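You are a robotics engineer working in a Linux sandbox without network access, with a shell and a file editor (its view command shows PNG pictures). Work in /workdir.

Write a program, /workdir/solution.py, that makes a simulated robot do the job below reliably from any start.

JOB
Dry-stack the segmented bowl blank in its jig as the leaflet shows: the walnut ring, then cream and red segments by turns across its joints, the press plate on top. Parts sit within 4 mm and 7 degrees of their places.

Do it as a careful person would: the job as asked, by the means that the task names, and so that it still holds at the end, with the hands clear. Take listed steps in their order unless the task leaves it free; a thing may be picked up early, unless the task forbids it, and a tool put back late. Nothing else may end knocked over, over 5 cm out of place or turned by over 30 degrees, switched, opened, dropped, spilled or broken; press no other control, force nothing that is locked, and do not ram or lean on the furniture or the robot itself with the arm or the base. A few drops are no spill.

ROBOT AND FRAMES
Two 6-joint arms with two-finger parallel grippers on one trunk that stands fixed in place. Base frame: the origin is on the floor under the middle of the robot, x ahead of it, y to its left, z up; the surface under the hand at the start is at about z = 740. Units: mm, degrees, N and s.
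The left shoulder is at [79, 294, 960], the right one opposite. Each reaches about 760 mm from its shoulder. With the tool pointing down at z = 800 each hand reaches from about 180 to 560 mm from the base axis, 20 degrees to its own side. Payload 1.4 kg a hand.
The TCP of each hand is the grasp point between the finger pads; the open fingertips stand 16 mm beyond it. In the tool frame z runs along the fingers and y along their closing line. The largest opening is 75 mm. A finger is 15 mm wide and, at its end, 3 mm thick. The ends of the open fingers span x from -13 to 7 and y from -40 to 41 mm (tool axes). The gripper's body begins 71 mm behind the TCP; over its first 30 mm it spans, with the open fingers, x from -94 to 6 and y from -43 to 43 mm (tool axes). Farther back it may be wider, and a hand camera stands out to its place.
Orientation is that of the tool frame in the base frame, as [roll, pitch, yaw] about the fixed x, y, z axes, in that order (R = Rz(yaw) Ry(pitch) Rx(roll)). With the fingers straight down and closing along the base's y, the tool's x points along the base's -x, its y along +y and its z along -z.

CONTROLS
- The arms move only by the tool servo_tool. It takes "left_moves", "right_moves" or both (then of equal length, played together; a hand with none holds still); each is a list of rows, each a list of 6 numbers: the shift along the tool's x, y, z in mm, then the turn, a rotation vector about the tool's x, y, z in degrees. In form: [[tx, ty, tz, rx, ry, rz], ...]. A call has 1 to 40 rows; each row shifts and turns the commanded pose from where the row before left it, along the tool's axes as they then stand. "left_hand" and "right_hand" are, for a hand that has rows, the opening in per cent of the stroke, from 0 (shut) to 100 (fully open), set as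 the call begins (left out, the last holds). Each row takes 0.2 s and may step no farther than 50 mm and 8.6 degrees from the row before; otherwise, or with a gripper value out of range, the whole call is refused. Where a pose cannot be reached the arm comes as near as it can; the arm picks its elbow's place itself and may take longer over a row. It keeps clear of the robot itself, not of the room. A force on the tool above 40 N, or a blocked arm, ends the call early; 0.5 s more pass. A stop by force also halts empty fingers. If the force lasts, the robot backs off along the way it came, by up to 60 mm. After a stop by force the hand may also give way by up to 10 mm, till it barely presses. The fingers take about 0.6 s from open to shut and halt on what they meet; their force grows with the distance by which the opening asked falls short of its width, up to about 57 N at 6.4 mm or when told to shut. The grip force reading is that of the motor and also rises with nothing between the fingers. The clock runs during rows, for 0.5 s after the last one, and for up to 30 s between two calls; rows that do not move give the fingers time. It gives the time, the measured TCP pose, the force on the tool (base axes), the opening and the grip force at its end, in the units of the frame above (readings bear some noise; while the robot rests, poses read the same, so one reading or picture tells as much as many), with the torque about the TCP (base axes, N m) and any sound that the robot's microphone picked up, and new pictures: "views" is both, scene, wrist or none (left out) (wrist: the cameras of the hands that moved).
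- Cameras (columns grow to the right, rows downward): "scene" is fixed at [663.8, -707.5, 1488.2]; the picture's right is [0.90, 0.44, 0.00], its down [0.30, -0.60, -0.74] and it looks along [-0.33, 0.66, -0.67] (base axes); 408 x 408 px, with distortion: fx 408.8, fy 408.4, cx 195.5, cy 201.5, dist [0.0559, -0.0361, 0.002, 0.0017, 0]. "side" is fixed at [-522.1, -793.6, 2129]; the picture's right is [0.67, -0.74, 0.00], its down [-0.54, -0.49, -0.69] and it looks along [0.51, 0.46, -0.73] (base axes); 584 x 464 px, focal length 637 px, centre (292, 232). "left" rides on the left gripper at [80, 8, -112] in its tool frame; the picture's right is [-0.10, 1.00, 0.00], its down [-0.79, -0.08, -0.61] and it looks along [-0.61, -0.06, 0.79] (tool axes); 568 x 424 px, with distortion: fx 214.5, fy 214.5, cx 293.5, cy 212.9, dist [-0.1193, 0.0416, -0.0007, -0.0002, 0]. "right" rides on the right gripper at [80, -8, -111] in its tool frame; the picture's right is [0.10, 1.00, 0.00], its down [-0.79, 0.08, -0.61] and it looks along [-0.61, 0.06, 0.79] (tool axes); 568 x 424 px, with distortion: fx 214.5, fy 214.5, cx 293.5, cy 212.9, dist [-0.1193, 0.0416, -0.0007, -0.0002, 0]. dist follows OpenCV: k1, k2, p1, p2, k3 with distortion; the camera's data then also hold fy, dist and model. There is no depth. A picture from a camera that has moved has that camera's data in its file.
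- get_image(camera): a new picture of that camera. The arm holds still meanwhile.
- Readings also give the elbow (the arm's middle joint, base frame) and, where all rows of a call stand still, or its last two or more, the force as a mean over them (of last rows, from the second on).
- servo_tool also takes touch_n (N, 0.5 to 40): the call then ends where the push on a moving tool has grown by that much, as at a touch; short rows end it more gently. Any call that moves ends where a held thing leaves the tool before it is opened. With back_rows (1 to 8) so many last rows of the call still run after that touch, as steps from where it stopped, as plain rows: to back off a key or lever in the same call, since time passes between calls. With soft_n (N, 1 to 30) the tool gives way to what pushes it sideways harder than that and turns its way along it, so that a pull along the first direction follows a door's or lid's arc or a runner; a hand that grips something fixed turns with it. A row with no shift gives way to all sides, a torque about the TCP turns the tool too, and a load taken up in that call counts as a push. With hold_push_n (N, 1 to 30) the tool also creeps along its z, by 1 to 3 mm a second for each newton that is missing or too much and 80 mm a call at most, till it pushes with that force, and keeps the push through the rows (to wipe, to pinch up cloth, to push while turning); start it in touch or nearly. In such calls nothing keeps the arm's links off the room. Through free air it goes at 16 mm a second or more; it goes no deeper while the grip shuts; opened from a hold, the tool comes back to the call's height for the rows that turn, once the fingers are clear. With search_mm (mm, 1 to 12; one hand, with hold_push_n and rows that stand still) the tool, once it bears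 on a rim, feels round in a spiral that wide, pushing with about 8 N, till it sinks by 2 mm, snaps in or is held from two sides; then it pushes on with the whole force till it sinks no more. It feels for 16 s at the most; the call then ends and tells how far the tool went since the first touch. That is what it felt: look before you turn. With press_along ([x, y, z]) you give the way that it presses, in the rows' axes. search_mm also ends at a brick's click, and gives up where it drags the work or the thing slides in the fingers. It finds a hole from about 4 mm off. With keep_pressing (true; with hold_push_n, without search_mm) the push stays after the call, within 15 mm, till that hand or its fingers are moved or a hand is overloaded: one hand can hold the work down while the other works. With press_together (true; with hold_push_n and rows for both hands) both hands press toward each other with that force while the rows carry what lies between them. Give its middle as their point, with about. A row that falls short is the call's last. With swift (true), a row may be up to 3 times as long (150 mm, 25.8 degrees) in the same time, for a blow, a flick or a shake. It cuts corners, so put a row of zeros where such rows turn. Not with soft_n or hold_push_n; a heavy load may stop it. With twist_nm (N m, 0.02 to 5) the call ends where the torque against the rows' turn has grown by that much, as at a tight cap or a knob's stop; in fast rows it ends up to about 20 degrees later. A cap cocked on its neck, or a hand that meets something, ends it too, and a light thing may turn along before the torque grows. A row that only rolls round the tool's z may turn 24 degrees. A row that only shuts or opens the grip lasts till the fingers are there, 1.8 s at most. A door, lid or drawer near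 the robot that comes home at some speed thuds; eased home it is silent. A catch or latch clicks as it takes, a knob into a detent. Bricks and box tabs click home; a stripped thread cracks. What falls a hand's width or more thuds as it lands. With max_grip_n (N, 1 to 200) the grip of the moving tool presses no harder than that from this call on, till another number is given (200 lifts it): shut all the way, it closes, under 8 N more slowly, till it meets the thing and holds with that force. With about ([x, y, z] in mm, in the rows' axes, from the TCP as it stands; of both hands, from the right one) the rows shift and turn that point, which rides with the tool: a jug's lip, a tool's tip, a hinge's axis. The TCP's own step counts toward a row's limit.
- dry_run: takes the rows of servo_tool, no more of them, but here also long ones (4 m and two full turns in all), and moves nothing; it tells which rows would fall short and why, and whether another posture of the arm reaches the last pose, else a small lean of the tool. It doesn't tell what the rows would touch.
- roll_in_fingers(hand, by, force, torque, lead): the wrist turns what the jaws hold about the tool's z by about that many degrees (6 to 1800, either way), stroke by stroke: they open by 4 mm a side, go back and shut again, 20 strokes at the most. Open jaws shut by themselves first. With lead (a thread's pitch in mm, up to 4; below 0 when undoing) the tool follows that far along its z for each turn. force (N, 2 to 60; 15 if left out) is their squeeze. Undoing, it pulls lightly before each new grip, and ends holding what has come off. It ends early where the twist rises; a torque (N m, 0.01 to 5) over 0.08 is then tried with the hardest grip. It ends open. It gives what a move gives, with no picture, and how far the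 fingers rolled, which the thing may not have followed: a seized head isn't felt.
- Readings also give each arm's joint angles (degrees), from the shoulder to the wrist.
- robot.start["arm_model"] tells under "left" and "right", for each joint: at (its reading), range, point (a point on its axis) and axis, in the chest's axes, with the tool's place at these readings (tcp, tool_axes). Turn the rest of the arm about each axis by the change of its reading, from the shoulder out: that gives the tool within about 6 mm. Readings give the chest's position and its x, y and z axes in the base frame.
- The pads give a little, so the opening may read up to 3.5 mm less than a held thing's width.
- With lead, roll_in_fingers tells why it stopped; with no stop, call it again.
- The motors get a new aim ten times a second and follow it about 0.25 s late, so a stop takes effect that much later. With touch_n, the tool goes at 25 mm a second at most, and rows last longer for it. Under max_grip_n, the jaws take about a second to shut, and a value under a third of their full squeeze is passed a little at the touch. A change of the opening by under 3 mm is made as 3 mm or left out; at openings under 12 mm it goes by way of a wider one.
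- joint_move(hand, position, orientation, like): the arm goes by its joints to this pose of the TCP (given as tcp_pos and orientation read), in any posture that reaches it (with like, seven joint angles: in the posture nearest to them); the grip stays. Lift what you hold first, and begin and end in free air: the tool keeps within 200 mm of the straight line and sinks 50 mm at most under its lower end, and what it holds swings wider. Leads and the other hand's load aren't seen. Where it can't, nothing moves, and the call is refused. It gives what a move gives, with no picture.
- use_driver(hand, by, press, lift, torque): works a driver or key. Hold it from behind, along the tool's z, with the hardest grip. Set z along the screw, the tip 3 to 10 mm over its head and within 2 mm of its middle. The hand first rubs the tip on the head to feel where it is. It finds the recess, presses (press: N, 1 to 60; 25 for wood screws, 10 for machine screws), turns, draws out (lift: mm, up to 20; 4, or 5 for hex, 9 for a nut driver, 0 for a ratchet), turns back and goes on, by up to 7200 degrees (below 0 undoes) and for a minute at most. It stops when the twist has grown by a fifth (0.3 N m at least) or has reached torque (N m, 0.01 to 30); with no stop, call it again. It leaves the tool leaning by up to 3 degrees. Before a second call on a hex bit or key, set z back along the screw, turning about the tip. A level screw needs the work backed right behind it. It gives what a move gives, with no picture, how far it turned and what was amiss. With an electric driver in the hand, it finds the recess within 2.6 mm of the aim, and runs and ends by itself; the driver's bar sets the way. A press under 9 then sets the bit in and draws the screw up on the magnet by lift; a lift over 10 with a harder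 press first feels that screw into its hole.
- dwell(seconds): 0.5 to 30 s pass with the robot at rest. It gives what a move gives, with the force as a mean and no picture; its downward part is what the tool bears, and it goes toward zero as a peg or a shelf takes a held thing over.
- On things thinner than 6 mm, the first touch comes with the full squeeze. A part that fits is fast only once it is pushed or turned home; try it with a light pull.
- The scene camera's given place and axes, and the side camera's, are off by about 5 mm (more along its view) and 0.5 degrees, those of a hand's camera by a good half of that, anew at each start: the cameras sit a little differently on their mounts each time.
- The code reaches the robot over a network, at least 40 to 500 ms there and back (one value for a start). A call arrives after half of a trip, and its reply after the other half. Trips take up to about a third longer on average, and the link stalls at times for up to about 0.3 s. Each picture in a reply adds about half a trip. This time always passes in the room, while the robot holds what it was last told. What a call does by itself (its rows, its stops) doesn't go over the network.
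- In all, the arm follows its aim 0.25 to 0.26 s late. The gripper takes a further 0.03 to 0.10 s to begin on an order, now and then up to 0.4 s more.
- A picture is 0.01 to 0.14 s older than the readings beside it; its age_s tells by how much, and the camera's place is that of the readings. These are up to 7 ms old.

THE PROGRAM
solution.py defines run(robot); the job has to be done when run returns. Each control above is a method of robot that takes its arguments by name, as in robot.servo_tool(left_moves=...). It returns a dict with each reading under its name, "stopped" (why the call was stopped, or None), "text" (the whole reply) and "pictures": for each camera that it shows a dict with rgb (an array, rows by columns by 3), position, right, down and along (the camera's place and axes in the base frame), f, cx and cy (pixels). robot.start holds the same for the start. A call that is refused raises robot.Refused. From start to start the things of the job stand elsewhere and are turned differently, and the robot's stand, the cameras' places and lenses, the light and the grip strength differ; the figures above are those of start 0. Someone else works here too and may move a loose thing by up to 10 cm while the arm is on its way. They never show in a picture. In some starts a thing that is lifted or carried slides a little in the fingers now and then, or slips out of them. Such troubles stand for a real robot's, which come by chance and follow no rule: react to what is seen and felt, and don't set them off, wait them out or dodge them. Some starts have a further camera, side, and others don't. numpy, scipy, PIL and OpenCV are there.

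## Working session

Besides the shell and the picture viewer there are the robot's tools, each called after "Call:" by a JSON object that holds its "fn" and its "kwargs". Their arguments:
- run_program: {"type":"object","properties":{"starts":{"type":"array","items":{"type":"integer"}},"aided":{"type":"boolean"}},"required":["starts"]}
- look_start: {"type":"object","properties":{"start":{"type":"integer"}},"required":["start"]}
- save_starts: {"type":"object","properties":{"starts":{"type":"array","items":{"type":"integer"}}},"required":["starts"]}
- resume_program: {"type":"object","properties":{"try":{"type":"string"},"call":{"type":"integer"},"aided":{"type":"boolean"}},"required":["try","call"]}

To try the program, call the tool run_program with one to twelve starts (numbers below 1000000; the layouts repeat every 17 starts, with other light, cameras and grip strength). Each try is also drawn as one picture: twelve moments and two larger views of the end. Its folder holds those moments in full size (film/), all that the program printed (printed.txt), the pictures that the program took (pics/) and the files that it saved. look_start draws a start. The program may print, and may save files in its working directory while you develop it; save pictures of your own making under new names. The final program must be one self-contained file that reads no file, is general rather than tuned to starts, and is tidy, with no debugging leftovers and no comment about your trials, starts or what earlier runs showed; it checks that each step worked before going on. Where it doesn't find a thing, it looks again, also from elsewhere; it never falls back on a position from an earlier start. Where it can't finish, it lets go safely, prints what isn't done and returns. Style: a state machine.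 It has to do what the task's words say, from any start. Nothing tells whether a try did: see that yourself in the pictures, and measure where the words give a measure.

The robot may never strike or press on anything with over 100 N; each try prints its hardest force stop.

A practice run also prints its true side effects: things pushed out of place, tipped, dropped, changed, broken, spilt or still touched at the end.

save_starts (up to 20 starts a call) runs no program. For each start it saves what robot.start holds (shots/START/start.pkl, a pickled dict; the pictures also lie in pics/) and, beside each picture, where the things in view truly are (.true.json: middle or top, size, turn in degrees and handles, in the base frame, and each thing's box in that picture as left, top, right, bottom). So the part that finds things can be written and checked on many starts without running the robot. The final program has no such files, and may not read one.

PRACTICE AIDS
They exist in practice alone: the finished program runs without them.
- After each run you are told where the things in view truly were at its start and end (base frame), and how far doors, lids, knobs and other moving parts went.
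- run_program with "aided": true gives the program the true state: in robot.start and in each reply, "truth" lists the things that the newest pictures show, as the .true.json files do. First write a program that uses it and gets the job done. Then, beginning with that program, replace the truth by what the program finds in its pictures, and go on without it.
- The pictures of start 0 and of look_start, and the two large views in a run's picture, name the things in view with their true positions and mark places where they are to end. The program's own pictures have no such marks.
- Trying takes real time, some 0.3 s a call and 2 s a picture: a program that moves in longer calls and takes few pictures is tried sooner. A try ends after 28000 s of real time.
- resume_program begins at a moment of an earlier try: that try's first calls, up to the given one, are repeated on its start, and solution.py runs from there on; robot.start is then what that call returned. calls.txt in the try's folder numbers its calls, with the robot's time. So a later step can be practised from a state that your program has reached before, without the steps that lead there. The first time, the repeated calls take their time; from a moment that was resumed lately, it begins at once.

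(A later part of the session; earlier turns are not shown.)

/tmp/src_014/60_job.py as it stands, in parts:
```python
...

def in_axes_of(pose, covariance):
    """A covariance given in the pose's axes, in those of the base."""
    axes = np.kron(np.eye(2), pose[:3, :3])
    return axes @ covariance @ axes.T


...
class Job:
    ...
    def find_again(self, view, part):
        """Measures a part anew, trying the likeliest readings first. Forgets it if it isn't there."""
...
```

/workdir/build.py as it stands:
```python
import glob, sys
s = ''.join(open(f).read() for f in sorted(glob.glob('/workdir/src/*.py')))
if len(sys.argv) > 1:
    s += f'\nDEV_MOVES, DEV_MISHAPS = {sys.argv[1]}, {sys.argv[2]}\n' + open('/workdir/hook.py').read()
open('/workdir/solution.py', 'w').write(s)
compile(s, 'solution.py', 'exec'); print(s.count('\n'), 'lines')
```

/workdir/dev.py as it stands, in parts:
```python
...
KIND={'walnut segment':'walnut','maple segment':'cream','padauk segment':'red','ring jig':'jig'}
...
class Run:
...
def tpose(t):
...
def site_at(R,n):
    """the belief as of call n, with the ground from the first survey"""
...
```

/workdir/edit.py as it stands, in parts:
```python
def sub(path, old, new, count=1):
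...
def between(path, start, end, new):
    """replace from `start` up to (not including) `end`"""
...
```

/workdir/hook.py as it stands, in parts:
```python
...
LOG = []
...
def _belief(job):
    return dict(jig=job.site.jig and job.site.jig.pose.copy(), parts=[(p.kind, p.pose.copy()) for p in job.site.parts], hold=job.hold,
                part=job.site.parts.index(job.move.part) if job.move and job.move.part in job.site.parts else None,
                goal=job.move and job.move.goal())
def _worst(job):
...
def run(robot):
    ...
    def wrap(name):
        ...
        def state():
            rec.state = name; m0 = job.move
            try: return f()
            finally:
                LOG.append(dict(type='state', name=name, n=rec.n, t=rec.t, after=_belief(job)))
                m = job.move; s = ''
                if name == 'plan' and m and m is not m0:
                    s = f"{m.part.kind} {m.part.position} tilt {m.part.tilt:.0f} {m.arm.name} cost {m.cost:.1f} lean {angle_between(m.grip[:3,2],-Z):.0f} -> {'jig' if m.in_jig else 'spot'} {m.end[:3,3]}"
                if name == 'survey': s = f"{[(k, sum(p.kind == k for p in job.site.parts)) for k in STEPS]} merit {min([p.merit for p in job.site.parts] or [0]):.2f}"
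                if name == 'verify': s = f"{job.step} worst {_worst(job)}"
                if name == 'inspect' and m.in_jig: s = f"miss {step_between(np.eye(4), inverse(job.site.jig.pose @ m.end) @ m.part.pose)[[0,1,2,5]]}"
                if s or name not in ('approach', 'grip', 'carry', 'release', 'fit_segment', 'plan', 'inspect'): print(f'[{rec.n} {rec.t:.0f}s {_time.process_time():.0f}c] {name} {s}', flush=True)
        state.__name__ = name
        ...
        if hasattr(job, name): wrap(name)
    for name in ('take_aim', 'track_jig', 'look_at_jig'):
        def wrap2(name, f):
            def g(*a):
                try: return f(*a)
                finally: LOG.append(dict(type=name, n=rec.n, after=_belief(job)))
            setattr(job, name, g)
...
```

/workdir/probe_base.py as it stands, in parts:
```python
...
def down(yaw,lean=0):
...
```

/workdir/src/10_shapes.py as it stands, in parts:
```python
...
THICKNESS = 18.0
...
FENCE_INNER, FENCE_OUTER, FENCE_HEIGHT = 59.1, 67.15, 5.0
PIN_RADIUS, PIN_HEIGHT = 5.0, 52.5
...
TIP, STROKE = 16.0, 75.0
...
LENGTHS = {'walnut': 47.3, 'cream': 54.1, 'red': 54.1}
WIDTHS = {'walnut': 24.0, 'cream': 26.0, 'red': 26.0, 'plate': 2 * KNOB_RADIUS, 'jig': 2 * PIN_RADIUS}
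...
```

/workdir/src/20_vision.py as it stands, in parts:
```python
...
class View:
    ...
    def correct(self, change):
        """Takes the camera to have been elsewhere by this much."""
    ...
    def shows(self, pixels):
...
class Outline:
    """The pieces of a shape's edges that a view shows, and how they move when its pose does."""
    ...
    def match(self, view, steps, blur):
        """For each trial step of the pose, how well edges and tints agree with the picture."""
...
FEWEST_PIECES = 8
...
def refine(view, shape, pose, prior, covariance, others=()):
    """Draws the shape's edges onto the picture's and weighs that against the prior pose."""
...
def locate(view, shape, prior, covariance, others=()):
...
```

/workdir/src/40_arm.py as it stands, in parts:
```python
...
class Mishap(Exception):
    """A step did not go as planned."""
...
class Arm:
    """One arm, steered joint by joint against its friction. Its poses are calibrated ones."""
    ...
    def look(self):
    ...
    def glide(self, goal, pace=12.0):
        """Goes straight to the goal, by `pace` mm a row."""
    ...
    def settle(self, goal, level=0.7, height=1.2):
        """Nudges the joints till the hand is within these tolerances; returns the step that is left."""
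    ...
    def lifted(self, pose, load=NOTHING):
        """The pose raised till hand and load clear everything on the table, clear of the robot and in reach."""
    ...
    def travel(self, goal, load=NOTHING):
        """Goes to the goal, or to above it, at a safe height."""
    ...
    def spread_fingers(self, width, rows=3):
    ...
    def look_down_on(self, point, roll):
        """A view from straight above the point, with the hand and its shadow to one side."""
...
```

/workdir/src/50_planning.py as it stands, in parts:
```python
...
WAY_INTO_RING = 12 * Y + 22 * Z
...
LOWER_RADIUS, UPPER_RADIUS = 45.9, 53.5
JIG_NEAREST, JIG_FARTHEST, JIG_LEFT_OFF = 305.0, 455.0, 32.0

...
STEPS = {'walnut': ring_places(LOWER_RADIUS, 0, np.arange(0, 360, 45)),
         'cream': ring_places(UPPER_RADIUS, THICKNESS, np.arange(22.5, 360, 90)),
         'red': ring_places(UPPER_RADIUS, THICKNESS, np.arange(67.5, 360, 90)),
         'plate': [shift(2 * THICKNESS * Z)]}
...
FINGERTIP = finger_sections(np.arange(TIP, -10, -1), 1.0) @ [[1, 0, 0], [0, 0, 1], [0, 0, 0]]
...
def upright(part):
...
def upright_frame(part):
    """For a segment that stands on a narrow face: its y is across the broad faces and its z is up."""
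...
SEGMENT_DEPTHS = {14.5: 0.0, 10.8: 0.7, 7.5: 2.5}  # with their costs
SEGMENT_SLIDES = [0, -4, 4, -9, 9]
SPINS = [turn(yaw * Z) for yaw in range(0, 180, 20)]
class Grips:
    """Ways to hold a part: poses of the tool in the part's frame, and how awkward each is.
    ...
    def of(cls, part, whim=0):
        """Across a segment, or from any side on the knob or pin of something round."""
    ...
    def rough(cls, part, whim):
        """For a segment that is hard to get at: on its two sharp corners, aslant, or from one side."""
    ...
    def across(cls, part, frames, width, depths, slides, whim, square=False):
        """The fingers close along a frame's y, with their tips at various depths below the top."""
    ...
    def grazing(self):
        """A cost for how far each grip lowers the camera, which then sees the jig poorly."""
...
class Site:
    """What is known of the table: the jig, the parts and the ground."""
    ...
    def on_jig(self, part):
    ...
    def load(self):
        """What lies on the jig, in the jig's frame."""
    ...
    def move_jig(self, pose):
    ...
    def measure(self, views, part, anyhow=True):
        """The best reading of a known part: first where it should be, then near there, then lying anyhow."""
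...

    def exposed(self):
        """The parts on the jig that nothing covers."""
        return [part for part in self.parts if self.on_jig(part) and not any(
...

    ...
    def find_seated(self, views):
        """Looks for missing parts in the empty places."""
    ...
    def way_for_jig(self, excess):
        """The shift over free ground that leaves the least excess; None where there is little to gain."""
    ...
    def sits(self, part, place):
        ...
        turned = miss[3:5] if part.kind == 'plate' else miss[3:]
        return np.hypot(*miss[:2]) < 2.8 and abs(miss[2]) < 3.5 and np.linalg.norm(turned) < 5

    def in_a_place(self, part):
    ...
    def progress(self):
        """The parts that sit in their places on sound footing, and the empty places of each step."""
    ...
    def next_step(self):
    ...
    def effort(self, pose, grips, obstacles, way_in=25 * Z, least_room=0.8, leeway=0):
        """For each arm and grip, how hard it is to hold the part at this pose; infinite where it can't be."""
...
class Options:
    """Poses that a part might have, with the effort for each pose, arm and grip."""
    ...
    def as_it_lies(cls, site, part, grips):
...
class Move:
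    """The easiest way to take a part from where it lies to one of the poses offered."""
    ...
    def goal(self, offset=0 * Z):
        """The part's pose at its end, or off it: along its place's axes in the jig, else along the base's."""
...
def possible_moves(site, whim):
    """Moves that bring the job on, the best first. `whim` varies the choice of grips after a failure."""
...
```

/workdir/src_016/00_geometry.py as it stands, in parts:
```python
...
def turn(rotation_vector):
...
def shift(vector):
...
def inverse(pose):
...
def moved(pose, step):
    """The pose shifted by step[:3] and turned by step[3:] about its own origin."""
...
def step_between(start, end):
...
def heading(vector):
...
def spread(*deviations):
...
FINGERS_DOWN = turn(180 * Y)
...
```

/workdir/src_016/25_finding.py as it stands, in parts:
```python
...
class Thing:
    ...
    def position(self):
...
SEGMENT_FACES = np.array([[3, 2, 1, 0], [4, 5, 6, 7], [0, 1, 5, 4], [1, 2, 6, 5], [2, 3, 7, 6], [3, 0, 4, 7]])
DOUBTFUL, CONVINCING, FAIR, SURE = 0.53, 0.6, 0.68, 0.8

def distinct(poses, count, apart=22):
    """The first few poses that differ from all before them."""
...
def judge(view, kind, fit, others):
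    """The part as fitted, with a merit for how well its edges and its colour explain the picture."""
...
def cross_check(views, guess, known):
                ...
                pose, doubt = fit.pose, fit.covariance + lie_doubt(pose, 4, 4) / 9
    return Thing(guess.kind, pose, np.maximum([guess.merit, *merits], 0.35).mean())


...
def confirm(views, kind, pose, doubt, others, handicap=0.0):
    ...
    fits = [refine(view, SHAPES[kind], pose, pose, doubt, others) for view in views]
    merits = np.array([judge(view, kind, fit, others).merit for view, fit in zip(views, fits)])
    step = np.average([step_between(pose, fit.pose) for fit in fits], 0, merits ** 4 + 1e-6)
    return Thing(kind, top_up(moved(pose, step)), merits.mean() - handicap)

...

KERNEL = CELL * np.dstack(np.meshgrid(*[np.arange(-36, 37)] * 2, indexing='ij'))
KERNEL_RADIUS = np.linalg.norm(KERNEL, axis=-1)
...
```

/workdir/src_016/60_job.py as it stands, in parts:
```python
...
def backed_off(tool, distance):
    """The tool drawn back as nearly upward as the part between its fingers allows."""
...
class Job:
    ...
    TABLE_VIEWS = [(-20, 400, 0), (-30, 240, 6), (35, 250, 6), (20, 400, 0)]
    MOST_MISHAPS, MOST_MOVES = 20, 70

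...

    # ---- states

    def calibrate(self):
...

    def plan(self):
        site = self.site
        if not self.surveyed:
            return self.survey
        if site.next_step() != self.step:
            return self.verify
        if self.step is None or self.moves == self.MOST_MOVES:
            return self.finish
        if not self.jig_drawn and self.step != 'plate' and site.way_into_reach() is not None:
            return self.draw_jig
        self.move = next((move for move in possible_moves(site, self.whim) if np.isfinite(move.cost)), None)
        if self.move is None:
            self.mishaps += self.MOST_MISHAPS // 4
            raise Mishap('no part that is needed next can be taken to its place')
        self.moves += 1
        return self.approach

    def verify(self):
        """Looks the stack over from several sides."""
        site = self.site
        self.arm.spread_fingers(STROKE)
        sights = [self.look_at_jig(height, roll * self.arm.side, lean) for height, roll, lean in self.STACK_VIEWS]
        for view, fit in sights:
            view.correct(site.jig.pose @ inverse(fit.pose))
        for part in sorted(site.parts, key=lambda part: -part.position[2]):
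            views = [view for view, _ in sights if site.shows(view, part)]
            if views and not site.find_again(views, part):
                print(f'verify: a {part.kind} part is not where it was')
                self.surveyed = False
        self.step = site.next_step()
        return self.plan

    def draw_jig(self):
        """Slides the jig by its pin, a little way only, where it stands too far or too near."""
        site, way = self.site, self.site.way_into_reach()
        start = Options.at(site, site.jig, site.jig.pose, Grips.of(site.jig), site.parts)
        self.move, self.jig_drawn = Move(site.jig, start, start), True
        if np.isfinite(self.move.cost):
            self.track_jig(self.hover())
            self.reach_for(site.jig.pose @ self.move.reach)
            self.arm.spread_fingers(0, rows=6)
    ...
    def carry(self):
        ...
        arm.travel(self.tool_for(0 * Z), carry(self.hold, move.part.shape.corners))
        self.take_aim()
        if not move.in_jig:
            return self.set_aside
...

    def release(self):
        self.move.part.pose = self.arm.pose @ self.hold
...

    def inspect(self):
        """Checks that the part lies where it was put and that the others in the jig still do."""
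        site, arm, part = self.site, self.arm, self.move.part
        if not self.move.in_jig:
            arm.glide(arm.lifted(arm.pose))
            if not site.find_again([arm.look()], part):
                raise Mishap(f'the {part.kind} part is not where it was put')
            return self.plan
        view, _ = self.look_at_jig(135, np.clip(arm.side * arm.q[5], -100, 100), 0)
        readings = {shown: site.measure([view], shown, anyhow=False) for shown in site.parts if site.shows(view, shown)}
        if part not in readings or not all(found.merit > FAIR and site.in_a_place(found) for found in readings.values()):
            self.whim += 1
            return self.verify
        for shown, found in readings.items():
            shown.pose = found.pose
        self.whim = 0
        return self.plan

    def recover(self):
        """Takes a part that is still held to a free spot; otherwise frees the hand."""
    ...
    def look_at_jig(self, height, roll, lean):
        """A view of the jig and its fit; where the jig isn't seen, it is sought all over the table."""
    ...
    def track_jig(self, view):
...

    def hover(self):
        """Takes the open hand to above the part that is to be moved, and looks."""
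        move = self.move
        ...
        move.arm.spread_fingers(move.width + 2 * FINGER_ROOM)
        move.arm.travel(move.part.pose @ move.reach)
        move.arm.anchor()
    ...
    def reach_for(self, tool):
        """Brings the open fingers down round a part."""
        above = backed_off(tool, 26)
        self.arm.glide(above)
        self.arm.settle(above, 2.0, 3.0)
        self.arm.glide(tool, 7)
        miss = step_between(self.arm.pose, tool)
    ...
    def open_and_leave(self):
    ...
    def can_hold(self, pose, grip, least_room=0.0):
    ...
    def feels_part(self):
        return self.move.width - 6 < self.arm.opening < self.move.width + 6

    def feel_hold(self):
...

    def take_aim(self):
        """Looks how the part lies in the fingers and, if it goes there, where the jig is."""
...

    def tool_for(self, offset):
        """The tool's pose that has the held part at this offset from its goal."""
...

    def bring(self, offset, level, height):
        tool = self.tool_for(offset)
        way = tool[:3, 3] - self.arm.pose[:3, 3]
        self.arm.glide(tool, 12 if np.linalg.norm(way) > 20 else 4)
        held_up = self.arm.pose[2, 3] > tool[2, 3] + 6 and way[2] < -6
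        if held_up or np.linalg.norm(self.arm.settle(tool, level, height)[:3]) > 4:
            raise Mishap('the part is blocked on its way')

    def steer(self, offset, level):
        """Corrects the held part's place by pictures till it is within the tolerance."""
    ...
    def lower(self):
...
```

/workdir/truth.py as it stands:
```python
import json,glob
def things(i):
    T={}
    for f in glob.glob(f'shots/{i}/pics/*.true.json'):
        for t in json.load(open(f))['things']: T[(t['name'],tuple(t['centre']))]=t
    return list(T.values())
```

```bash
cd /workdir && cat dev.py; cat pr.sh
```

```text
import glob, pickle, sys, time
exec(''.join(open(f).read() for f in sorted(glob.glob('/workdir/src/*.py'))))
from sheet import sheet
np.set_printoptions(precision=2,suppress=True,linewidth=200)
def rpose(r,h):
    T=shift(r[h+'_tcp_pos']); T[:3,:3]=Rotation.from_euler('xyz',r[h+'_orientation'],degrees=True).as_matrix(); return T
def cpose(p):
    T=shift(p['position']); T[:3,:3]=Rotation.from_matrix(np.array([p['right'],p['down'],p['along']]).T).as_matrix(); return T
def overlay(view,items,scale=2,crop=None,gamma=1):
    im=(np.exp(view.image)-12).clip(0,255)[...,::-1]; im=(255*(im/255)**gamma).astype(np.uint8)
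    o=np.zeros(2)
    if crop is not None:
        c,r=crop; o=np.clip(np.array(c).round().astype(int)-r,0,[im.shape[1]-2*r,im.shape[0]-2*r]); im=im[o[1]:o[1]+2*r,o[0]:o[0]+2*r]
    im=cv2.resize(im,None,fx=scale,fy=scale,interpolation=cv2.INTER_CUBIC)
    for it in items:
        shape,pose=it[:2]; col=it[2] if len(it)>2 else (0,255,0)
        O=Outline(view,shape,pose,it[3] if len(it)>3 else ())
        for u,t in zip(O.pixels,O.along):
            a,b=[tuple((((u+s*t-o+.5)*scale-.5)*16).astype(int)) for s in(-1.2,1.2)]
            cv2.line(im,a,b,col,1,cv2.LINE_AA,4)
    return im
def load_run(run,use=None,verbose=False):
    """calibrated views of a probe log"""
    L=[l for l in pickle.load(open(f'runs/{run}/log.pkl','rb')) if l[4]['pictures']]; lens={}; cal={}; S=[]; D=[]; n={'left':0,'right':0}
    for l in L:
        h=l[0]; r=l[4]; p=r['pictures'][h]; T=rpose(r,h); side=1 if h=='left' else -1
        if h not in lens:
            lens[h]=Lens(p); ms=[inverse(rpose(m[4],h))@cpose(m[4]['pictures'][h]) for m in L if m[0]==h]
            cal[h]=Calibration(side,moved(ms[0],np.mean([step_between(ms[0],m) for m in ms],0)))
        q=backward(side,T); D.append((h,q,r)); n[h]+=1
        v=View(p['rgb'],lens[h],cal[h].tool(q),cal[h].mount,r[h+'_gripper_width'],740)
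        J=[t for t in r['truth'] if t['name']=='ring jig']
        if not J or (use and n[h]>use): continue
        f=locate(v,SHAPES['jig'],shift([*J[0]['centre'][:2],765.5])@turn(J[0]['yaw']*Z),spread(15,15,8,3,3,5))
        if f.count>90 and f.support>.85: S.append(Sighting(cal[h],q,v,f)); S[-1].truth=J[0]
    t0=time.time(); table=calibrate([cal['left'],cal['right']],S)
    if verbose:
        print(run,len(S),'table',round(table,1),'t',round(time.time()-t0,1))
        for h in cal:
            E=np.array([step_between(shift([*s.truth['centre'][:2],table+JIG_HEIGHT])@turn(s.truth['yaw']*Z),s.pose) for s in S if s.calibration is cal[h]])
            print('  ',h[0],cal[h].values,'\n       err mean',E.mean(0),'sd',E.std(0))
    return D,cal,lens,table
def views_of(D,cal,lens,table):
    for h,q,r in D: yield h,r,View(r['pictures'][h]['rgb'],lens[h],cal[h].tool(q),cal[h].mount,r[h+'_gripper_width'],table)
KIND={'walnut segment':'walnut','maple segment':'cream','padauk segment':'red','ring jig':'jig'}
def load_cal(run,name='cal.pkl'):
    L=[l for l in pickle.load(open(f'runs/{run}/log.pkl','rb')) if l[4]['pictures']]
    C,table=pickle.load(open(f'runs/{run}/{name}','rb')); cal={};lens={};D=[]
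    for l in L:
        h=l[0]; r=l[4]; side=1 if h=='left' else -1
        if h not in lens: lens[h]=Lens(r['pictures'][h]); cal[h]=Calibration(side,C[h][1]); cal[h].adopt(C[h][0])
        D.append((h,backward(side,rpose(r,h)),r))
    return D,cal,lens,table
class Run:
    def __init__(s,name):
        d=pickle.load(open(f'runs/{name}/log.pkl','rb')); s.log=d['log']; s.start=d['start']; s.cal={}
        s.lens={h:Lens(d['start']['pictures'][h]) for h in('left','right')}
        for h,(v,m) in d['cal'].items(): s.cal[h]=Calibration(1 if h=='left' else -1,m); s.cal[h].adopt(v)
        s.views=[e for e in s.log if e['type']=='view']
    def view(s,e):
        if isinstance(e,int): e=min(s.views,key=lambda v:abs(v['n']-e))
        return View(cv2.imdecode(e['jpg'],1),s.lens[e['arm']],e['tool'],e['mount'],e['opening'],e['table'])
    def entry(s,n): return min(s.views,key=lambda v:abs(v['n']-n))
    def after(s,e,kind):
        return next((x['after'] for x in s.log if x['type']==kind and x['n']==e['n']),None)
def tpose(t):
    if t['name']=='ring jig': return shift([*t['centre'][:2],765.5])@turn(t['yaw']*Z)
    return shift(t['centre'])@turn((t['yaw']+180)*Z)
def tnear(e,kind,pos):
    c=[t for t in e['truth'] or [] if KIND.get(t['name'])==kind]
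    return min(c,key=lambda t:np.linalg.norm(t['centre']-pos)) if c else None
def site_of(b,arms=None):
    S=Site(arms); S.jig=Thing('jig',b['jig']); S.parts=[Thing(k,p) for k,p in b['parts']]; return S
class FakeRobot:
    def __init__(s,start): s.start=start
def arms_of(R):
    A=[Arm(FakeRobot(R.start),h) for h in('left','right')]
    for a in A: a.calibration=R.cal[a.name]; a.table=R.views[-1]['table']
    return A
def site_at(R,n):
    """the belief as of call n, with the ground from the first survey"""
    e=[x for x in R.log if x['type']=='state' and x['n']<=n][-1]; S=site_of(e['after'],arms_of(R))
    if not hasattr(R,'ground'): R.ground=Ground([R.view(v) for v in R.views if v['state']=='survey'][:10],R.views[-1]['table'])
    S.ground=R.ground; return S
#!/bin/bash
# compact print of a run's log: pr.sh RUN [from-line [count]]
grep -v '^ *$' runs/$1/printed.txt | grep -v '] recover\|] set_aside' | sed 's/  */ /g; s/ [0-9]*s [0-9]*c//; s/\[ /[/g' | cut -c1-110 | tail -n +${2:-1} | head -${3:-200}
```

```bash
cd /workdir && cat > /tmp/e1.py <<'EOF'
from edit import *
# ---- finding
sub(F, "merits = np.array([judge(view, kind, fit, others).merit for view, fit in zip(views, fits)])\n",
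       "merits = np.maximum([judge(view, kind, fit, others).merit for view, fit in zip(views, fits)], UNSEEN)\n")
sub(F, "merits ** 4 + 1e-6)", "merits ** 4)")
sub(F, "np.maximum([guess.merit, *merits], 0.35).mean()", "np.maximum([guess.merit, *merits], UNSEEN).mean()")
sub(F, "DOUBTFUL, CONVINCING, FAIR, SURE = 0.53, 0.6, 0.68, 0.8", "UNSEEN, DOUBTFUL, CONVINCING, FAIR, SURE = 0.35, 0.53, 0.6, 0.68, 0.8  # merits")
between(F, "def in_axes_of(pose, covariance):", "KERNEL = ", '''def hold_doubt(tool):
    """How far a held part may be from where it was gripped; the pads leave it little play across them."""
    axes = np.kron(np.eye(2), tool[:3, :3])
    return axes @ spread(1.2, 0.7, 1.2, 0.6, 1.2, 0.6) @ axes.T


SLIDES = np.array([[x, 0, z, 0, swing, 0] for x in range(-12, 13) for z in range(-6, 11) for swing in range(-6, 7, 3)])


def find_slide(view, shape, hold):
    """The part's pose in the tool's frame: as gripped, unless slid or swung it explains the picture far better."""
    def oddness(fit):
        return np.linalg.norm(step_between(gripped, fit.pose) / [6, 6, 6, 12, 12, 12])

    def worth(fit):
        return fit.support * min(fit.count / firm.count, 1) - 0.04 * oddness(fit)

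    gripped, doubt = view.tool @ hold, hold_doubt(view.tool)
    firm = locate(view, shape, gripped, doubt)
    if firm.support > 0.92 or firm.count < FEWEST_PIECES:
        return hold
    seeds, steps = [], SLIDES @ np.kron(np.eye(2), view.tool[:3, :3].T)
    for swing in (0, -15, 15):
        pose = moved(gripped, np.r_[0, 0, 0, swing * view.tool[:3, 1]])
        outline = Outline(view, shape, pose, ())
        if outline.count >= FEWEST_PIECES:
            score = outline.match(view, steps, 0.8) - 0.005 * np.linalg.norm(SLIDES[:, :3], axis=1)
            seeds += distinct((moved(pose, steps[best]) for best in np.argsort(-score)[:60]), 5, 5)
    slid = max((refine(view, shape, seed, seed, 4 * doubt) for seed in seeds), key=worth)
    return inverse(view.tool) @ slid.pose if worth(slid) > firm.support + 0.07 else hold


''')
# ---- planning
sub(P, "JIG_NEAREST, JIG_FARTHEST, JIG_LEFT_OFF = 305.0, 455.0, 32.0", "JIG_NEAREST, JIG_FARTHEST, JIG_LEFT_OFF = 295.0, 445.0, 32.0")
sub(P, "np.hypot(*miss[:2]) < 2.8 and", "np.hypot(*miss[:2]) < 2.5 and")
sub(P, '''    def exposed(self):
''', '''    def find_again(self, views, part, least=FAIR):
        """Measures a known part anew by those views that show it. Returns the merit, or 0 if that is too low."""
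        showing = [view for view in views if self.shows(view, part)]
        found = showing and self.measure(showing, part)
        if not found or found.merit < least:
            return 0.0
        part.pose = found.pose
        return found.merit

    def exposed(self):
''')
# ---- job
between(J, "    MOST_MISHAPS, MOST_MOVES = 20, 70", "    # ---- states\n", '''    MOST_MISHAPS, MOST_MOVES, MOST_DRAWS = 20, 70, 3

    def __init__(self, robot):
        self.arms = [Arm(robot, name) for name in ('left', 'right')]
        self.arm = self.arms[0]
        self.site = Site(self.arms)
        self.move = None
        self.hold = self.first_hold = None  # the held part's pose in the tool's frame: as last seen, as gripped
        self.sight_error = 0 * Z  # of the held part's place, in the tool's frame
        self.jig_home = None
        self.step = next(iter(STEPS))
        self.calibrated = self.surveyed = False
        self.mishaps = self.moves = self.draws = self.most_seated = self.idle_moves = 0

    def run(self):
        state = self.calibrate
        while state:
            try:
                state = state()
            except Mishap as mishap:
                print(f'{state.__name__}: {mishap}')
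                self.mishaps += 1
                self.surveyed = False
                state = self.recover if self.mishaps < self.MOST_MISHAPS else self.finish

''')
between(J, "    def plan(self):", "    def release(self):", '''    def plan(self):
        site = self.site
        if not self.surveyed:
            return self.survey
        if site.next_step() != self.step:
            return self.verify
        if self.step is None or self.moves == self.MOST_MOVES:
            return self.finish
        self.move = self.jig_move()
        if self.move:
            return self.draw_jig
        seated = len(site.progress()[0])
        if seated > self.most_seated:
            self.most_seated, self.idle_moves, self.draws = seated, 0, 0
        moves = possible_moves(site, whim=max(self.idle_moves - 1, 0))
        self.move = next((move for move in moves if np.isfinite(move.cost)), None)
        if self.move is None:
            self.mishaps += self.MOST_MISHAPS // 4
            raise Mishap('no part that is needed next can be taken to its place')
        self.moves += 1
        self.idle_moves += 1
        return self.approach

    def verify(self):
        """Looks the stack over from several sides."""
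        site = self.site
        self.arm.spread_fingers(STROKE)
        sights = [self.look_at_jig(height, roll * self.arm.side, lean) for height, roll, lean in self.STACK_VIEWS]
        for view, fit in sights:
            view.correct(site.jig.pose @ inverse(fit.pose))
        views = [view for view, _ in sights]
        doubtful = [part for part in site.exposed() if not site.find_again(views, part)]
        site.find_seated(views)
        lost = [part.kind for part in doubtful if not self.look_for(part)]
        if lost:
            raise Mishap(f"gone from the stack: {', '.join(lost)}")
        self.step = site.next_step()
        return self.plan

    def draw_jig(self):
        """Slides the jig over the table by its pin."""
        site, arm = self.site, self.move.arm
        self.draws += 1
        self.track_jig(self.hover())
        if self.jig_home is None:
            self.jig_home = site.jig.position
        self.reach_for(site.jig.pose @ self.move.grip)
        arm.spread_fingers(0, rows=6)
        self.feel_hold()
        start = arm.pose
        arm.glide(shift((self.move.goal() - self.move.origin)[:3, 3]) @ start, 3)
        site.move_jig(shift((arm.pose - start)[:3, 3] * (X + Y)) @ site.jig.pose)
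        self.open_and_leave()
        return self.verify

    def approach(self):
        move, part = self.move, self.move.part
        view = self.hover()
        if self.site.on_jig(part):
            self.track_jig(view)
        if not (self.site.find_again([view], part) or self.look_for(part)):
            raise Mishap(f'the {part.kind} part is not where it was')
        turned = np.linalg.norm(step_between(move.origin, part.pose)[3:])
        return self.grip if turned < 12 and self.can_hold(part.pose, move.grip) else self.plan

    def grip(self):
        move, arm = self.move, self.arm
        tool = move.part.pose @ move.grip
        self.reach_for(tool)
        arm.spread_fingers(0, rows=6)
        miss = (tool[:3, 3] - arm.pose[:3, 3]) @ tool[:3, :3]
        self.hold = self.first_hold = shift(miss * (X + Z)) @ inverse(move.grip)
        self.sight_error = 0 * Z
        self.feel_hold()
        arm.glide(backed_off(tool, 24), 7)
        return self.carry

    def carry(self):
        move, arm = self.move, self.arm
        arm.travel(self.tool_for(0 * Z), carry(self.hold, move.part.shape.corners))
        self.feel_hold()
        if not move.in_jig:
            return self.set_aside
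        view = arm.look()
        self.hold = self.first_hold = find_slide(view, move.part.shape, self.first_hold)
        self.take_aim(view)
        swung = np.linalg.norm(step_between(inverse(move.grip), self.hold)[3:])
        if swung > 8 or not self.can_hold(move.goal(), inverse(self.hold), least_room=-1.5):
            raise Mishap('the part cannot be put in its place as it is held')
        return self.fit_plate if move.part.kind == 'plate' else self.fit_segment

    def fit_segment(self):
        """Goes down outside the ring, slides in between the neighbours over the fence, and sets down."""
        ledge = WAY_INTO_RING * Y + (FENCE_HEIGHT if self.move.part.kind == 'walnut' else 0) * Z
        above = (ledge + 4) * Z
        self.bring(WAY_INTO_RING, 1.5, 2.5)
        self.touch_down(ledge)
        self.bring(ledge * Y + above, 1.0, 1.2)
        self.steer(ledge * Y + above, 0.9)
        self.bring(3 * Y + above, 0.9, 1.2)
        self.arm.settle(self.tool_for(above), 0.7, 1.2)
        self.steer(above, 0.6)
        self.lower()
        return self.release

    def fit_plate(self):
        above = (PIN_HEIGHT - 2 * THICKNESS + 3) * Z
        self.bring(above, 0.7, 1.2)
        self.steer(above, 0.5)
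        self.lower()
        return self.release

    def set_aside(self):
        self.bring(22 * Z, 3.0, 3.0)
        self.arm.glide(self.tool_for(-3 * Z), 4)
        return self.release

''')
between(J, "    def inspect(self):", "    def recover(self):", '''    def inspect(self):
        """Checks that the part lies where it was put and that the others in the jig still do."""
        site, arm, part = self.site, self.arm, self.move.part
        if not self.move.in_jig:
            arm.glide(arm.lifted(arm.pose))
            if not (site.find_again([arm.look()], part) or self.look_for(part)):
                raise Mishap(f'the {part.kind} part is not where it was put')
            return self.plan
        view, _ = self.look_at_jig(135, np.clip(arm.side * arm.q[5], -100, 100), 0)
        seen = {other: site.measure([view], other, anyhow=False) for other in site.exposed() if site.shows(view, other)}
        if part not in seen or not all(found.merit > FAIR and site.in_a_place(found) for found in seen.values()):
            return self.verify
        for other, found in seen.items():
            other.pose = found.pose
        return self.plan

''')
sub(J, '''    def hover(self):
''', '''    def look_for(self, part):
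        """Looks for a part from straight above, from up to three sides, and forgets it if it isn't there."""
        merit = 0.0
        for roll in (0, 80, -80):
            if merit < FAIR:
                view = self.arm.look_down_on(part.position, roll)
                if self.site.on_jig(part):
                    self.track_jig(view)
                merit = self.site.find_again([view], part, max(merit, DOUBTFUL)) or merit
        if not merit:
            self.site.parts.remove(part)
        return merit > 0

    def jig_move(self):
        """A move of the jig into the arms' reach or, before the plate goes on, back to about where it stood."""
        def from_home(place):
            return 0 if self.jig_home is None else max(np.linalg.norm(place - self.jig_home) - JIG_LEFT_OFF, 0)

        site = self.site
        way = site.way_for_jig(from_home if self.step == 'plate' else site.out_of_reach)
        if way is None or self.draws == self.MOST_DRAWS:
            return None
        grips, end = Grips.of(site.jig), shift(way) @ site.jig.pose
        move = Move(site.jig, Options.as_it_lies(site, site.jig, grips),
                    Options(site, grips, [end], [site.effort(end, grips, [])]))
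        return move if np.isfinite(move.cost) else None

    def hover(self):
''')
sub(J, "move.arm.travel(move.part.pose @ move.reach)", "move.arm.travel(move.part.pose @ move.grip)")
sub(J, '''        above = backed_off(tool, 26)
        self.arm.glide(above)
''', '''        above = backed_off(tool, 26)
        self.arm.travel(tool)
        self.arm.glide(above)
''')
sub(J, "return self.move.width - 6 < self.arm.opening < self.move.width + 6", "return 4 < self.arm.opening < self.move.width + 6")
between(J, "    def take_aim(self):", "    def tool_for(self, offset):", '''    def take_aim(self, view):
        """Tells from the view how the part lies in the fingers and where the jig is."""
        self.feel_hold()
        part = self.move.part
        others = [other for other in self.site.parts if other is not part and other.gap(view.tool[:3, 3]) < 80]
        fit = locate(view, part.shape, view.tool @ self.first_hold, hold_doubt(view.tool), others)
        if fit.support > 0.65:
            self.hold = shift(-self.sight_error) @ inverse(view.tool) @ fit.pose
        elif fit.support < 0.5 and fit.count >= FEWEST_PIECES:
            raise Mishap('the part lies askew in the fingers')
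        part.pose = view.tool @ self.hold
        self.track_jig(view)

    def touch_down(self, offset):
        """Rests the part on a ledge. Its height there tells how far it is from the camera, as no picture does."""
        self.arm.glide(self.tool_for(offset - 10 * Z), 4)
        view = self.arm.look()
        self.take_aim(view)
        sight = self.move.part.position - view.eye
        gap = self.move.part.position[2] - self.move.goal(offset)[2, 3]
        if abs(gap) > 7:
            raise Mishap('the part does not come to rest beside its place')
        self.sight_error = (sight * gap / sight[2]) @ view.tool[:3, :3]
        self.hold = shift(-self.sight_error) @ self.hold

''')
between(J, "    def bring(self, offset, level, height):", "    def steer(self", '''    def bring(self, offset, level, height):
        tool = self.tool_for(offset)
        self.arm.glide(tool, 12 if np.linalg.norm((tool - self.arm.pose)[:3, 3]) > 20 else 4)
        if np.linalg.norm(self.arm.settle(tool, level, height)[:3]) > 4:
            raise Mishap('the part is blocked on its way')

''')
sub(J, "            self.take_aim()\n", "            self.take_aim(self.arm.look())\n")
sub('/workdir/hook.py', "for name in ('take_aim', 'track_jig', 'look_at_jig'):", "for name in ('take_aim', 'track_jig', 'look_at_jig', 'touch_down', 'look_for'):")
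sub('/workdir/hook.py', "                finally: LOG.append(dict(type=name, n=rec.n, after=_belief(job)))",
"""                finally:
                    LOG.append(dict(type=name, n=rec.n, after=_belief(job)))
                    if name == 'look_for': print(f'   [{rec.n}] look_for {a[0].kind} {a[0].position} {a[0] in job.site.parts}', flush=True)""")
sub('/workdir/hook.py', "if name == 'inspect' and m.in_jig: s = f\"miss {step_between(np.eye(4), inverse(job.site.jig.pose @ m.end) @ m.part.pose)[[0,1,2,5]]}\"",
    "if name == 'inspect' and m.in_jig: s = f\"miss {step_between(np.eye(4), inverse(job.site.jig.pose @ m.end) @ m.part.pose)[[0,1,2,5]]} se {job.sight_error[[0,2]]}\"\n                if name == 'draw_jig': s = f'{m.origin[:2,3]} -> {m.end[:2,3]} at {job.site.jig.position}'")
sub('/workdir/hook.py', "goal=job.move and job.move.goal())", "goal=job.move and job.move.goal(), first=job.first_hold, se=job.sight_error)")
EOF
PYTHONPATH=/workdir python /tmp/e1.py && python build.py 45 8 && cat plan4.py && grep -n "reach\b" src/60_job.py
```

```text
2071 lines
from dev import *
for name,n,pos in(('016_start15',715,(183,-205)),('016_start15',748,(183,-205)),('016_start9',1245,(184,-198)),('016_start9',443,(198,-111)),('016_start9',264,(193,368)),('016_start15',261,(189,325))):
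    R=Run(name); S=site_at(R,n); p=min(S.parts,key=lambda p:p.gap(np.r_[pos,0])); P=p.pose.copy(); out=[]
    for dx in(-6,-3,0,3,6):
        p.pose=shift(dx*X)@P
        u=Options.at(S,p,p.pose,Grips.of(p),S.others(p)); e=Options.at(S,p,p.pose,Grips.endwise(p),S.others(p))
        u0=(u.efforts[0]+u.grips.costs).min()
        out.append(f'{u0:.0f}/{u.least:.0f}/{e.least:.0f}')
    print(name,n,P[:3,3],round(heading(P[:3,0])),*out)
71:                for yaw, reach, lean in self.TABLE_VIEWS:
72:                    point = arm_base(arm.side) + reach * direction(yaw * arm.side)
290:        """A move of the jig into the arms' reach or, before the plate goes on, back to about where it stood."""
295:        way = site.way_for_jig(from_home if self.step == 'plate' else site.out_of_reach)
```

```bash
cd /workdir && cat > plan4.py <<'EOF'
from dev import *
for name,n,pos in(('016_start15',715,(183,-205)),('016_start15',748,(183,-205)),('016_start9',1245,(184,-198)),('016_start9',443,(198,-111)),('016_start9',264,(193,368)),('016_start15',261,(189,325))):
    R=Run(name); S=site_at(R,n); p=min(S.parts,key=lambda p:p.gap(np.r_[pos,0])); P=p.pose.copy(); out=[]
    t0=time.time()
    for dx in(-10,-5,0,5):
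        p.pose=shift(dx*X)@P
        u=Options.as_it_lies(S,p,Grips.of(p)); e=[Options.as_it_lies(S,p,g).least for g in Grips.rough(p,0)]
        out.append('/'.join(f'{v:.0f}' for v in [u.least,*e]))
    print(name,n,p.kind,P[:3,3],round(heading(P[:3,0])),round(p.tilt),*out,round(time.time()-t0,1))
EOF
python plan4.py
```

```text
016_start15 715 red [ 180.98 -207.08  757.34] -128 1 inf/inf/inf/inf inf/inf/inf/inf inf/inf/inf/inf inf/inf/6/inf 0.2
016_start15 748 red [ 181.23 -206.7   757.34] -128 1 inf/inf/inf/inf inf/inf/inf/inf inf/inf/inf/inf inf/inf/7/inf 0.3
016_start9 1245 red [ 185.63 -202.69  751.01] -145 22 inf/inf/inf/inf inf/inf/inf/inf inf/inf/5/inf inf/inf/5/inf 0.3
016_start9 443 cream [ 200.34 -111.43  758.17] 82 0 inf/inf/inf/inf inf/3/inf/7 inf/1/7/4 inf/1/4/2 0.3
016_start9 264 walnut [188.63 364.64 758.17] 29 0 inf/inf/inf/inf 9/inf/7/inf 6/inf/4/6 4/inf/3/4 0.2
016_start15 261 walnut [186.61 326.2  757.34] -152 1 inf/inf/inf/inf inf/inf/7/inf 9/inf/4/6 5/inf/4/4 0.2
```

```bash
cd /workdir && cat > /tmp/e2.py <<'EOF'
from edit import *
between(P, "    @classmethod\n    def rough(cls, part, whim):", "    @classmethod\n    def across(", '''    @classmethod
    def rough(cls, part, whim):
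        """For a segment that is hard to get at: aslant or endwise on two of its corners, or from one side."""
        level, width = (upright_frame(part), THICKNESS) if upright(part) else (np.eye(4), WIDTHS[part.kind])
        for angle in range(30, 151, 20):
            frame = level @ turn(angle * Z)
            corners = carry(inverse(frame), part.shape.corners)
            ends = corners[corners[:, 1].argsort()[[0, -1]]]
            frame = frame @ shift(ends.mean(0) * (X + Y))
            yield cls.across(part, [frame], np.ptp(ends[:, 1]), SEGMENT_DEPTHS, SEGMENT_SLIDES[:3], whim)
        frames = [level @ turn(angle * X) for angle in (12, -12)]
        yield cls.across(part, frames, width + 3, SEGMENT_DEPTHS, SEGMENT_SLIDES[:3], whim)

''')
EOF
PYTHONPATH=/workdir python /tmp/e2.py && python plan4.py
```

```text
016_start15 715 red [ 180.98 -207.08  757.34] -128 1 inf/inf/inf/inf/inf/inf/inf/inf/inf inf/inf/inf/inf/inf/7/inf/inf/inf inf/inf/inf/inf/inf/3/3/inf/inf inf/inf/inf/inf/8/1/2/inf/inf 0.5
016_start15 748 red [ 181.23 -206.7   757.34] -128 1 inf/inf/inf/inf/inf/inf/inf/inf/inf inf/inf/inf/inf/inf/7/inf/inf/inf inf/inf/inf/inf/inf/3/3/inf/inf inf/inf/inf/inf/8/1/2/inf/inf 0.5
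016_start9 1245 red [ 185.63 -202.69  751.01] -145 22 inf/inf/inf/inf/inf/inf/inf/inf/inf inf/inf/inf/inf/inf/inf/inf/inf/inf inf/inf/inf/inf/inf/inf/inf/8/inf inf/inf/inf/inf/inf/inf/inf/6/inf 0.5
016_start9 443 cream [ 200.34 -111.43  758.17] 82 0 inf/inf/inf/inf/inf/inf/inf/inf/inf inf/inf/inf/inf/3/3/4/inf/7 inf/inf/8/inf/1/2/2/7/4 inf/inf/4/4/1/1/1/4/2 0.6
016_start9 264 walnut [188.63 364.64 758.17] 29 0 inf/inf/inf/inf/inf/inf/inf/8/inf 9/inf/inf/inf/inf/inf/6/4/inf 6/inf/inf/inf/inf/inf/3/3/6 4/inf/inf/inf/inf/inf/1/2/4 0.4
016_start15 261 walnut [186.61 326.2  757.34] -152 1 inf/inf/inf/inf/inf/inf/inf/inf/inf inf/inf/inf/inf/inf/inf/inf/inf/inf 9/inf/inf/inf/inf/inf/inf/7/6 5/inf/inf/inf/inf/5/inf/4/4 0.4
```

```bash
cd /workdir && cat > /tmp/e3.py <<'EOF'
from edit import *
between(P, "    @classmethod\n    def of(cls, part, whim=0):", "    def grazing(self):", '''    @classmethod
    def of(cls, part, whim=0):
        """Across a segment, or from any side on the knob or pin of something round."""
        frame = upright_frame(part) if upright(part) else np.eye(4)
        top = frame @ shift((part.shape.corners @ frame[:3, 2]).max() * Z)
        if part.kind not in LENGTHS:
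            depth = 20.0 if part.kind == 'plate' else 12.0
            return cls.across([top @ spin for spin in SPINS], WIDTHS[part.kind], {depth: 0}, [0], whim, True)
        width = THICKNESS if upright(part) else WIDTHS[part.kind]
        return cls.across([top], width, SEGMENT_DEPTHS, SEGMENT_SLIDES, whim, not upright(part))

    @classmethod
    def rough(cls, part, whim):
        """For a segment that is hard to get at: on its outermost corners along one level line or another."""
        for spin in SPINS:
            corners = carry(inverse(spin), part.corners - part.position)
            y = corners[:, 1]
            ends = corners[y < y.min() + 7], corners[y > y.max() - 7]
            top = [np.mean([end[:, 0].mean() for end in ends]), (y.min() + y.max()) / 2,
                   min(end[:, 2].max() for end in ends)]
            frame = inverse(part.pose) @ shift(part.position) @ spin @ shift(top)
            yield cls.across([frame], np.ptp(y), SEGMENT_DEPTHS, SEGMENT_SLIDES[:3], whim)

    @classmethod
    def across(cls, frames, width, depths, slides, whim, square=False):
        """The fingers close along a frame's y, with their tips at various depths below its origin."""
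        tools, costs = [], []
        for frame, side, lean, depth in itertools.product(frames, (0, 180), range(-30, 41, 10), depths):
            tool = turn(side * Z) @ turn(-lean * Y) @ FINGERS_DOWN
            x, _, z = carry(tool, FINGERTIP).T
            touching = x[z < z.min() + min(depth, 12)]
            middle = (touching.min() + touching.max()) / 2
            tools += [frame @ shift([slide - middle, 0, -depth - z.min()]) @ tool for slide in slides]
            costs += [(lean / 18) ** 2 + depths[depth] + (slide / 6) ** 2 for slide in slides]
        return cls(tools, costs + min(whim, 4) * np.random.default_rng(whim).random(len(costs)), width, square)

''')
EOF
PYTHONPATH=/workdir python /tmp/e3.py && python plan4.py
```

```text
016_start15 715 red [ 180.98 -207.08  757.34] -128 1 inf/inf/inf/inf/inf/inf/inf/inf/inf/inf inf/inf/inf/inf/inf/inf/inf/inf/inf/inf inf/3/inf/inf/inf/inf/inf/inf/inf/inf inf/2/inf/inf/inf/inf/inf/inf/inf/4 0.5
016_start15 748 red [ 181.23 -206.7   757.34] -128 1 inf/inf/inf/inf/inf/inf/inf/inf/inf/inf inf/inf/inf/inf/inf/inf/inf/inf/inf/inf inf/3/inf/inf/inf/inf/inf/inf/inf/inf inf/2/inf/inf/inf/inf/inf/inf/inf/4 0.5
016_start9 1245 red [ 185.63 -202.69  751.01] -145 22 inf/5/inf/inf/inf/inf/inf/inf/inf/inf inf/3/inf/inf/inf/inf/inf/inf/inf/inf inf/3/6/7/inf/inf/inf/inf/inf/inf inf/3/4/5/inf/inf/inf/inf/inf/inf 0.6
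016_start9 443 cream [ 200.34 -111.43  758.17] 82 0 inf/1/6/inf/inf/inf/inf/inf/inf/inf inf/1/3/7/inf/inf/inf/inf/inf/3 inf/0/1/3/10/inf/inf/inf/inf/2 inf/0/1/2/5/inf/inf/9/4/1 0.6
016_start9 264 walnut [188.63 364.64 758.17] 29 0 inf/8/4/inf/inf/inf/inf/inf/inf/inf 9/3/3/inf/inf/inf/inf/inf/inf/5 6/3/2/inf/inf/inf/inf/inf/inf/2 4/2/1/inf/inf/inf/inf/inf/inf/1 0.4
016_start15 261 walnut [186.61 326.2  757.34] -152 1 inf/inf/inf/inf/inf/inf/inf/inf/inf/inf inf/inf/inf/6/inf/inf/inf/inf/inf/inf 9/7/inf/4/inf/inf/inf/inf/inf/inf 5/4/7/2/inf/inf/inf/inf/inf/inf 0.4
```

```bash
cd /workdir && ls shots | tr '\n' ' '; ls shots/0 shots/0/pics; python -c "
import json,glob
d=json.load(open(glob.glob('shots/2/pics/*scene.true.json')[0])); print(type(d), [t for t in (d if isinstance(d,list) else d['things'])][:3])"; cat plan3.py | head -30
```

```text
0 1 10 11 12 13 14 15 16 2 3 4 5 6 7 8 9 shots/0:
pics
start.pkl

shots/0/pics:
000_left.json
000_left.png
000_left.true.json
000_right.json
000_right.png
000_right.true.json
000_scene.json
000_scene.png
000_scene.true.json
000_side.json
000_side.png
000_side.true.json
<class 'dict'> [{'name': 'ring jig', 'centre': [387.0, 141.0, 779.0], 'size': [170.0, 170.0, 78.0], 'yaw': 6.0, 'tilt': 0, 'foot_top_z': [740.0, 818.0], 'box': [136, 158, 191, 214]}, {'name': 'walnut segment', 'centre': [280.0, 308.0, 758.0], 'size': [47.0, 24.0, 18.0], 'yaw': -89.0, 'tilt': 0, 'foot_top_z': [749.0, 767.0], 'box': [89, 158, 106, 176]}, {'name': 'walnut segment', 'centre': [280.0, 398.0, 758.0], 'size': [47.0, 24.0, 18.0], 'yaw': -95.0, 'tilt': 0, 'foot_top_z': [749.0, 767.0], 'box': [72, 138, 87, 155]}]
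from plan0 import *
t=[t for t in things(15) if abs(t['centre'][0]-183)<1][0]; print(t)
p=Thing('red',shift(-9*Z)@tpose(t)); a=arms[1]; H=hand_corners(40)
for name,g in(('side',Grips.of(p)),('end',Grips.endwise(p))):
  for r in(0,-10,10):
    T=p.pose@turn(r*X)@g.tools; q=a.calibration.joints(T); room=a.body_room(q,g.width+14); jr=np.minimum(q-LOWEST_JOINTS,HIGHEST_JOINTS-q).min(1)
    up=shift(89*Z)@T; q2=a.calibration.joints(up); room2=a.body_room(q2,g.width+14)
    i=np.argmax(np.minimum(np.minimum(room,room2),jr-4)); P=carry(T[i],H); k=body_distance(P).argmin()
    print(name,r,'room',room[i].round(1),room2[i].round(1),'jr',jr[i].round(1),q[i].round(0),'lean',round(angle_between(T[i,:3,2],-Z)),'pt',H[k],P[k].round(0))
```

```bash
cd /workdir && cat plan0.py | head -30; cat > plan6.py <<'EOF'
from plan0 import *
class G:
    table=740
    def distance(s,p): return p[...,2]-749
for s in range(17):
    T=things(s); S=Site(arms); S.ground=G()
    j=[t for t in T if t['name']=='ring jig'][0]; S.jig=Thing('jig',tpose(j))
    S.parts=[Thing(KIND[t['name']],tpose(t)) for t in T if t['name']!='ring jig' and t['name'] in KIND]
    out=[]
    for p,t in zip(S.parts,[t for t in T if t['name']!='ring jig' and t['name'] in KIND]):
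        if t['tilt']>5: out.append(f"T{t['tilt']}({p.position[0]:.0f},{p.position[1]:.0f})"); continue
        u=Options.as_it_lies(S,p,Grips.of(p)).least
        if u>4:
            r=min(Options.as_it_lies(S,p,g).least for g in Grips.rough(p,0)); out.append(f'({p.position[0]:.0f},{p.position[1]:.0f}):{u:.0f}/{r:.0f}')
    print(s,len(S.parts),'minx',min(p.position[0] for p in S.parts),*out)
EOF
python plan6.py
```

```text
from dev import *
from truth import things
class R: 
    start=pickle.load(open('shots/0/start.pkl','rb'))
arms=[Arm(R,'left'),Arm(R,'right')]
class Gr:
    table=740
    def distance(s,p): return p[...,2]-740
def worst(xy,yaw):
    S=Site(arms); S.ground=Gr(); S.jig=Thing('jig',shift([*xy,765.5])@turn(yaw*Z)); out=[]
    for ring in (['walnut'],['cream','red']):
        new=[Thing(k,S.jig.pose@p) for k in ring for p in STEPS[k]]; S.parts+=new
        for p in new:
            g=GR[p.kind]; e=S.effort(p.pose,g,S.others(p))+g.costs; out.append(e.min(1))
    return np.array(out)
GR={k:Grips.of(Thing(k,np.eye(4))) for k in STEPS}
if __name__=='__main__':
  for i in range(17):
    J=[t for t in things(i) if t['name']=='ring jig'][0]; t0=time.time(); o=worst(J['centre'][:2],J['yaw'])
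    print(i,J['centre'][:2],'low',o[:8].min(1).round(1),'up',o[8:].min(1).round(1),'right',np.isfinite(o[8:,1]).sum(),'left',np.isfinite(o[:8,0]).sum(),round(time.time()-t0,1))
0 15 minx 311.0
1 15 minx 210.0 T90(210,308)
2 15 minx 262.0 T18(429,-257)
3 15 minx 203.0
4 15 minx 224.0 T20(224,-112) T20(259,-292)
5 15 minx 302.0
6 15 minx 216.0
7 15 minx 278.0 T22(300,-226)
8 15 minx 302.0
9 15 minx 184.0 (198,-111):inf/0 T22(184,-198)
10 15 minx 299.0 T25(299,167) T19(317,-384)
11 15 minx 262.0 T28(332,593) T90(262,-105)
12 15 minx 220.0
13 15 minx 347.0
14 15 minx 280.0 T20(289,-351)
15 15 minx 183.0 (189,325):6/3 (198,-107):6/0 (183,-205):inf/2
16 15 minx 361.0 T22(580,-355) (589,-152):11/2
```

```bash
cd /workdir && python build.py 45 8 && (nohup sh -c 'while true; do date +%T; free -m | sed -n 2p; ps -eo rss,pcpu,cmd --sort=-rss | head -4 | cut -c1-100; sleep 120; done' > /tmp/mon.txt 2>&1 &)
```

```text
2073 lines
```

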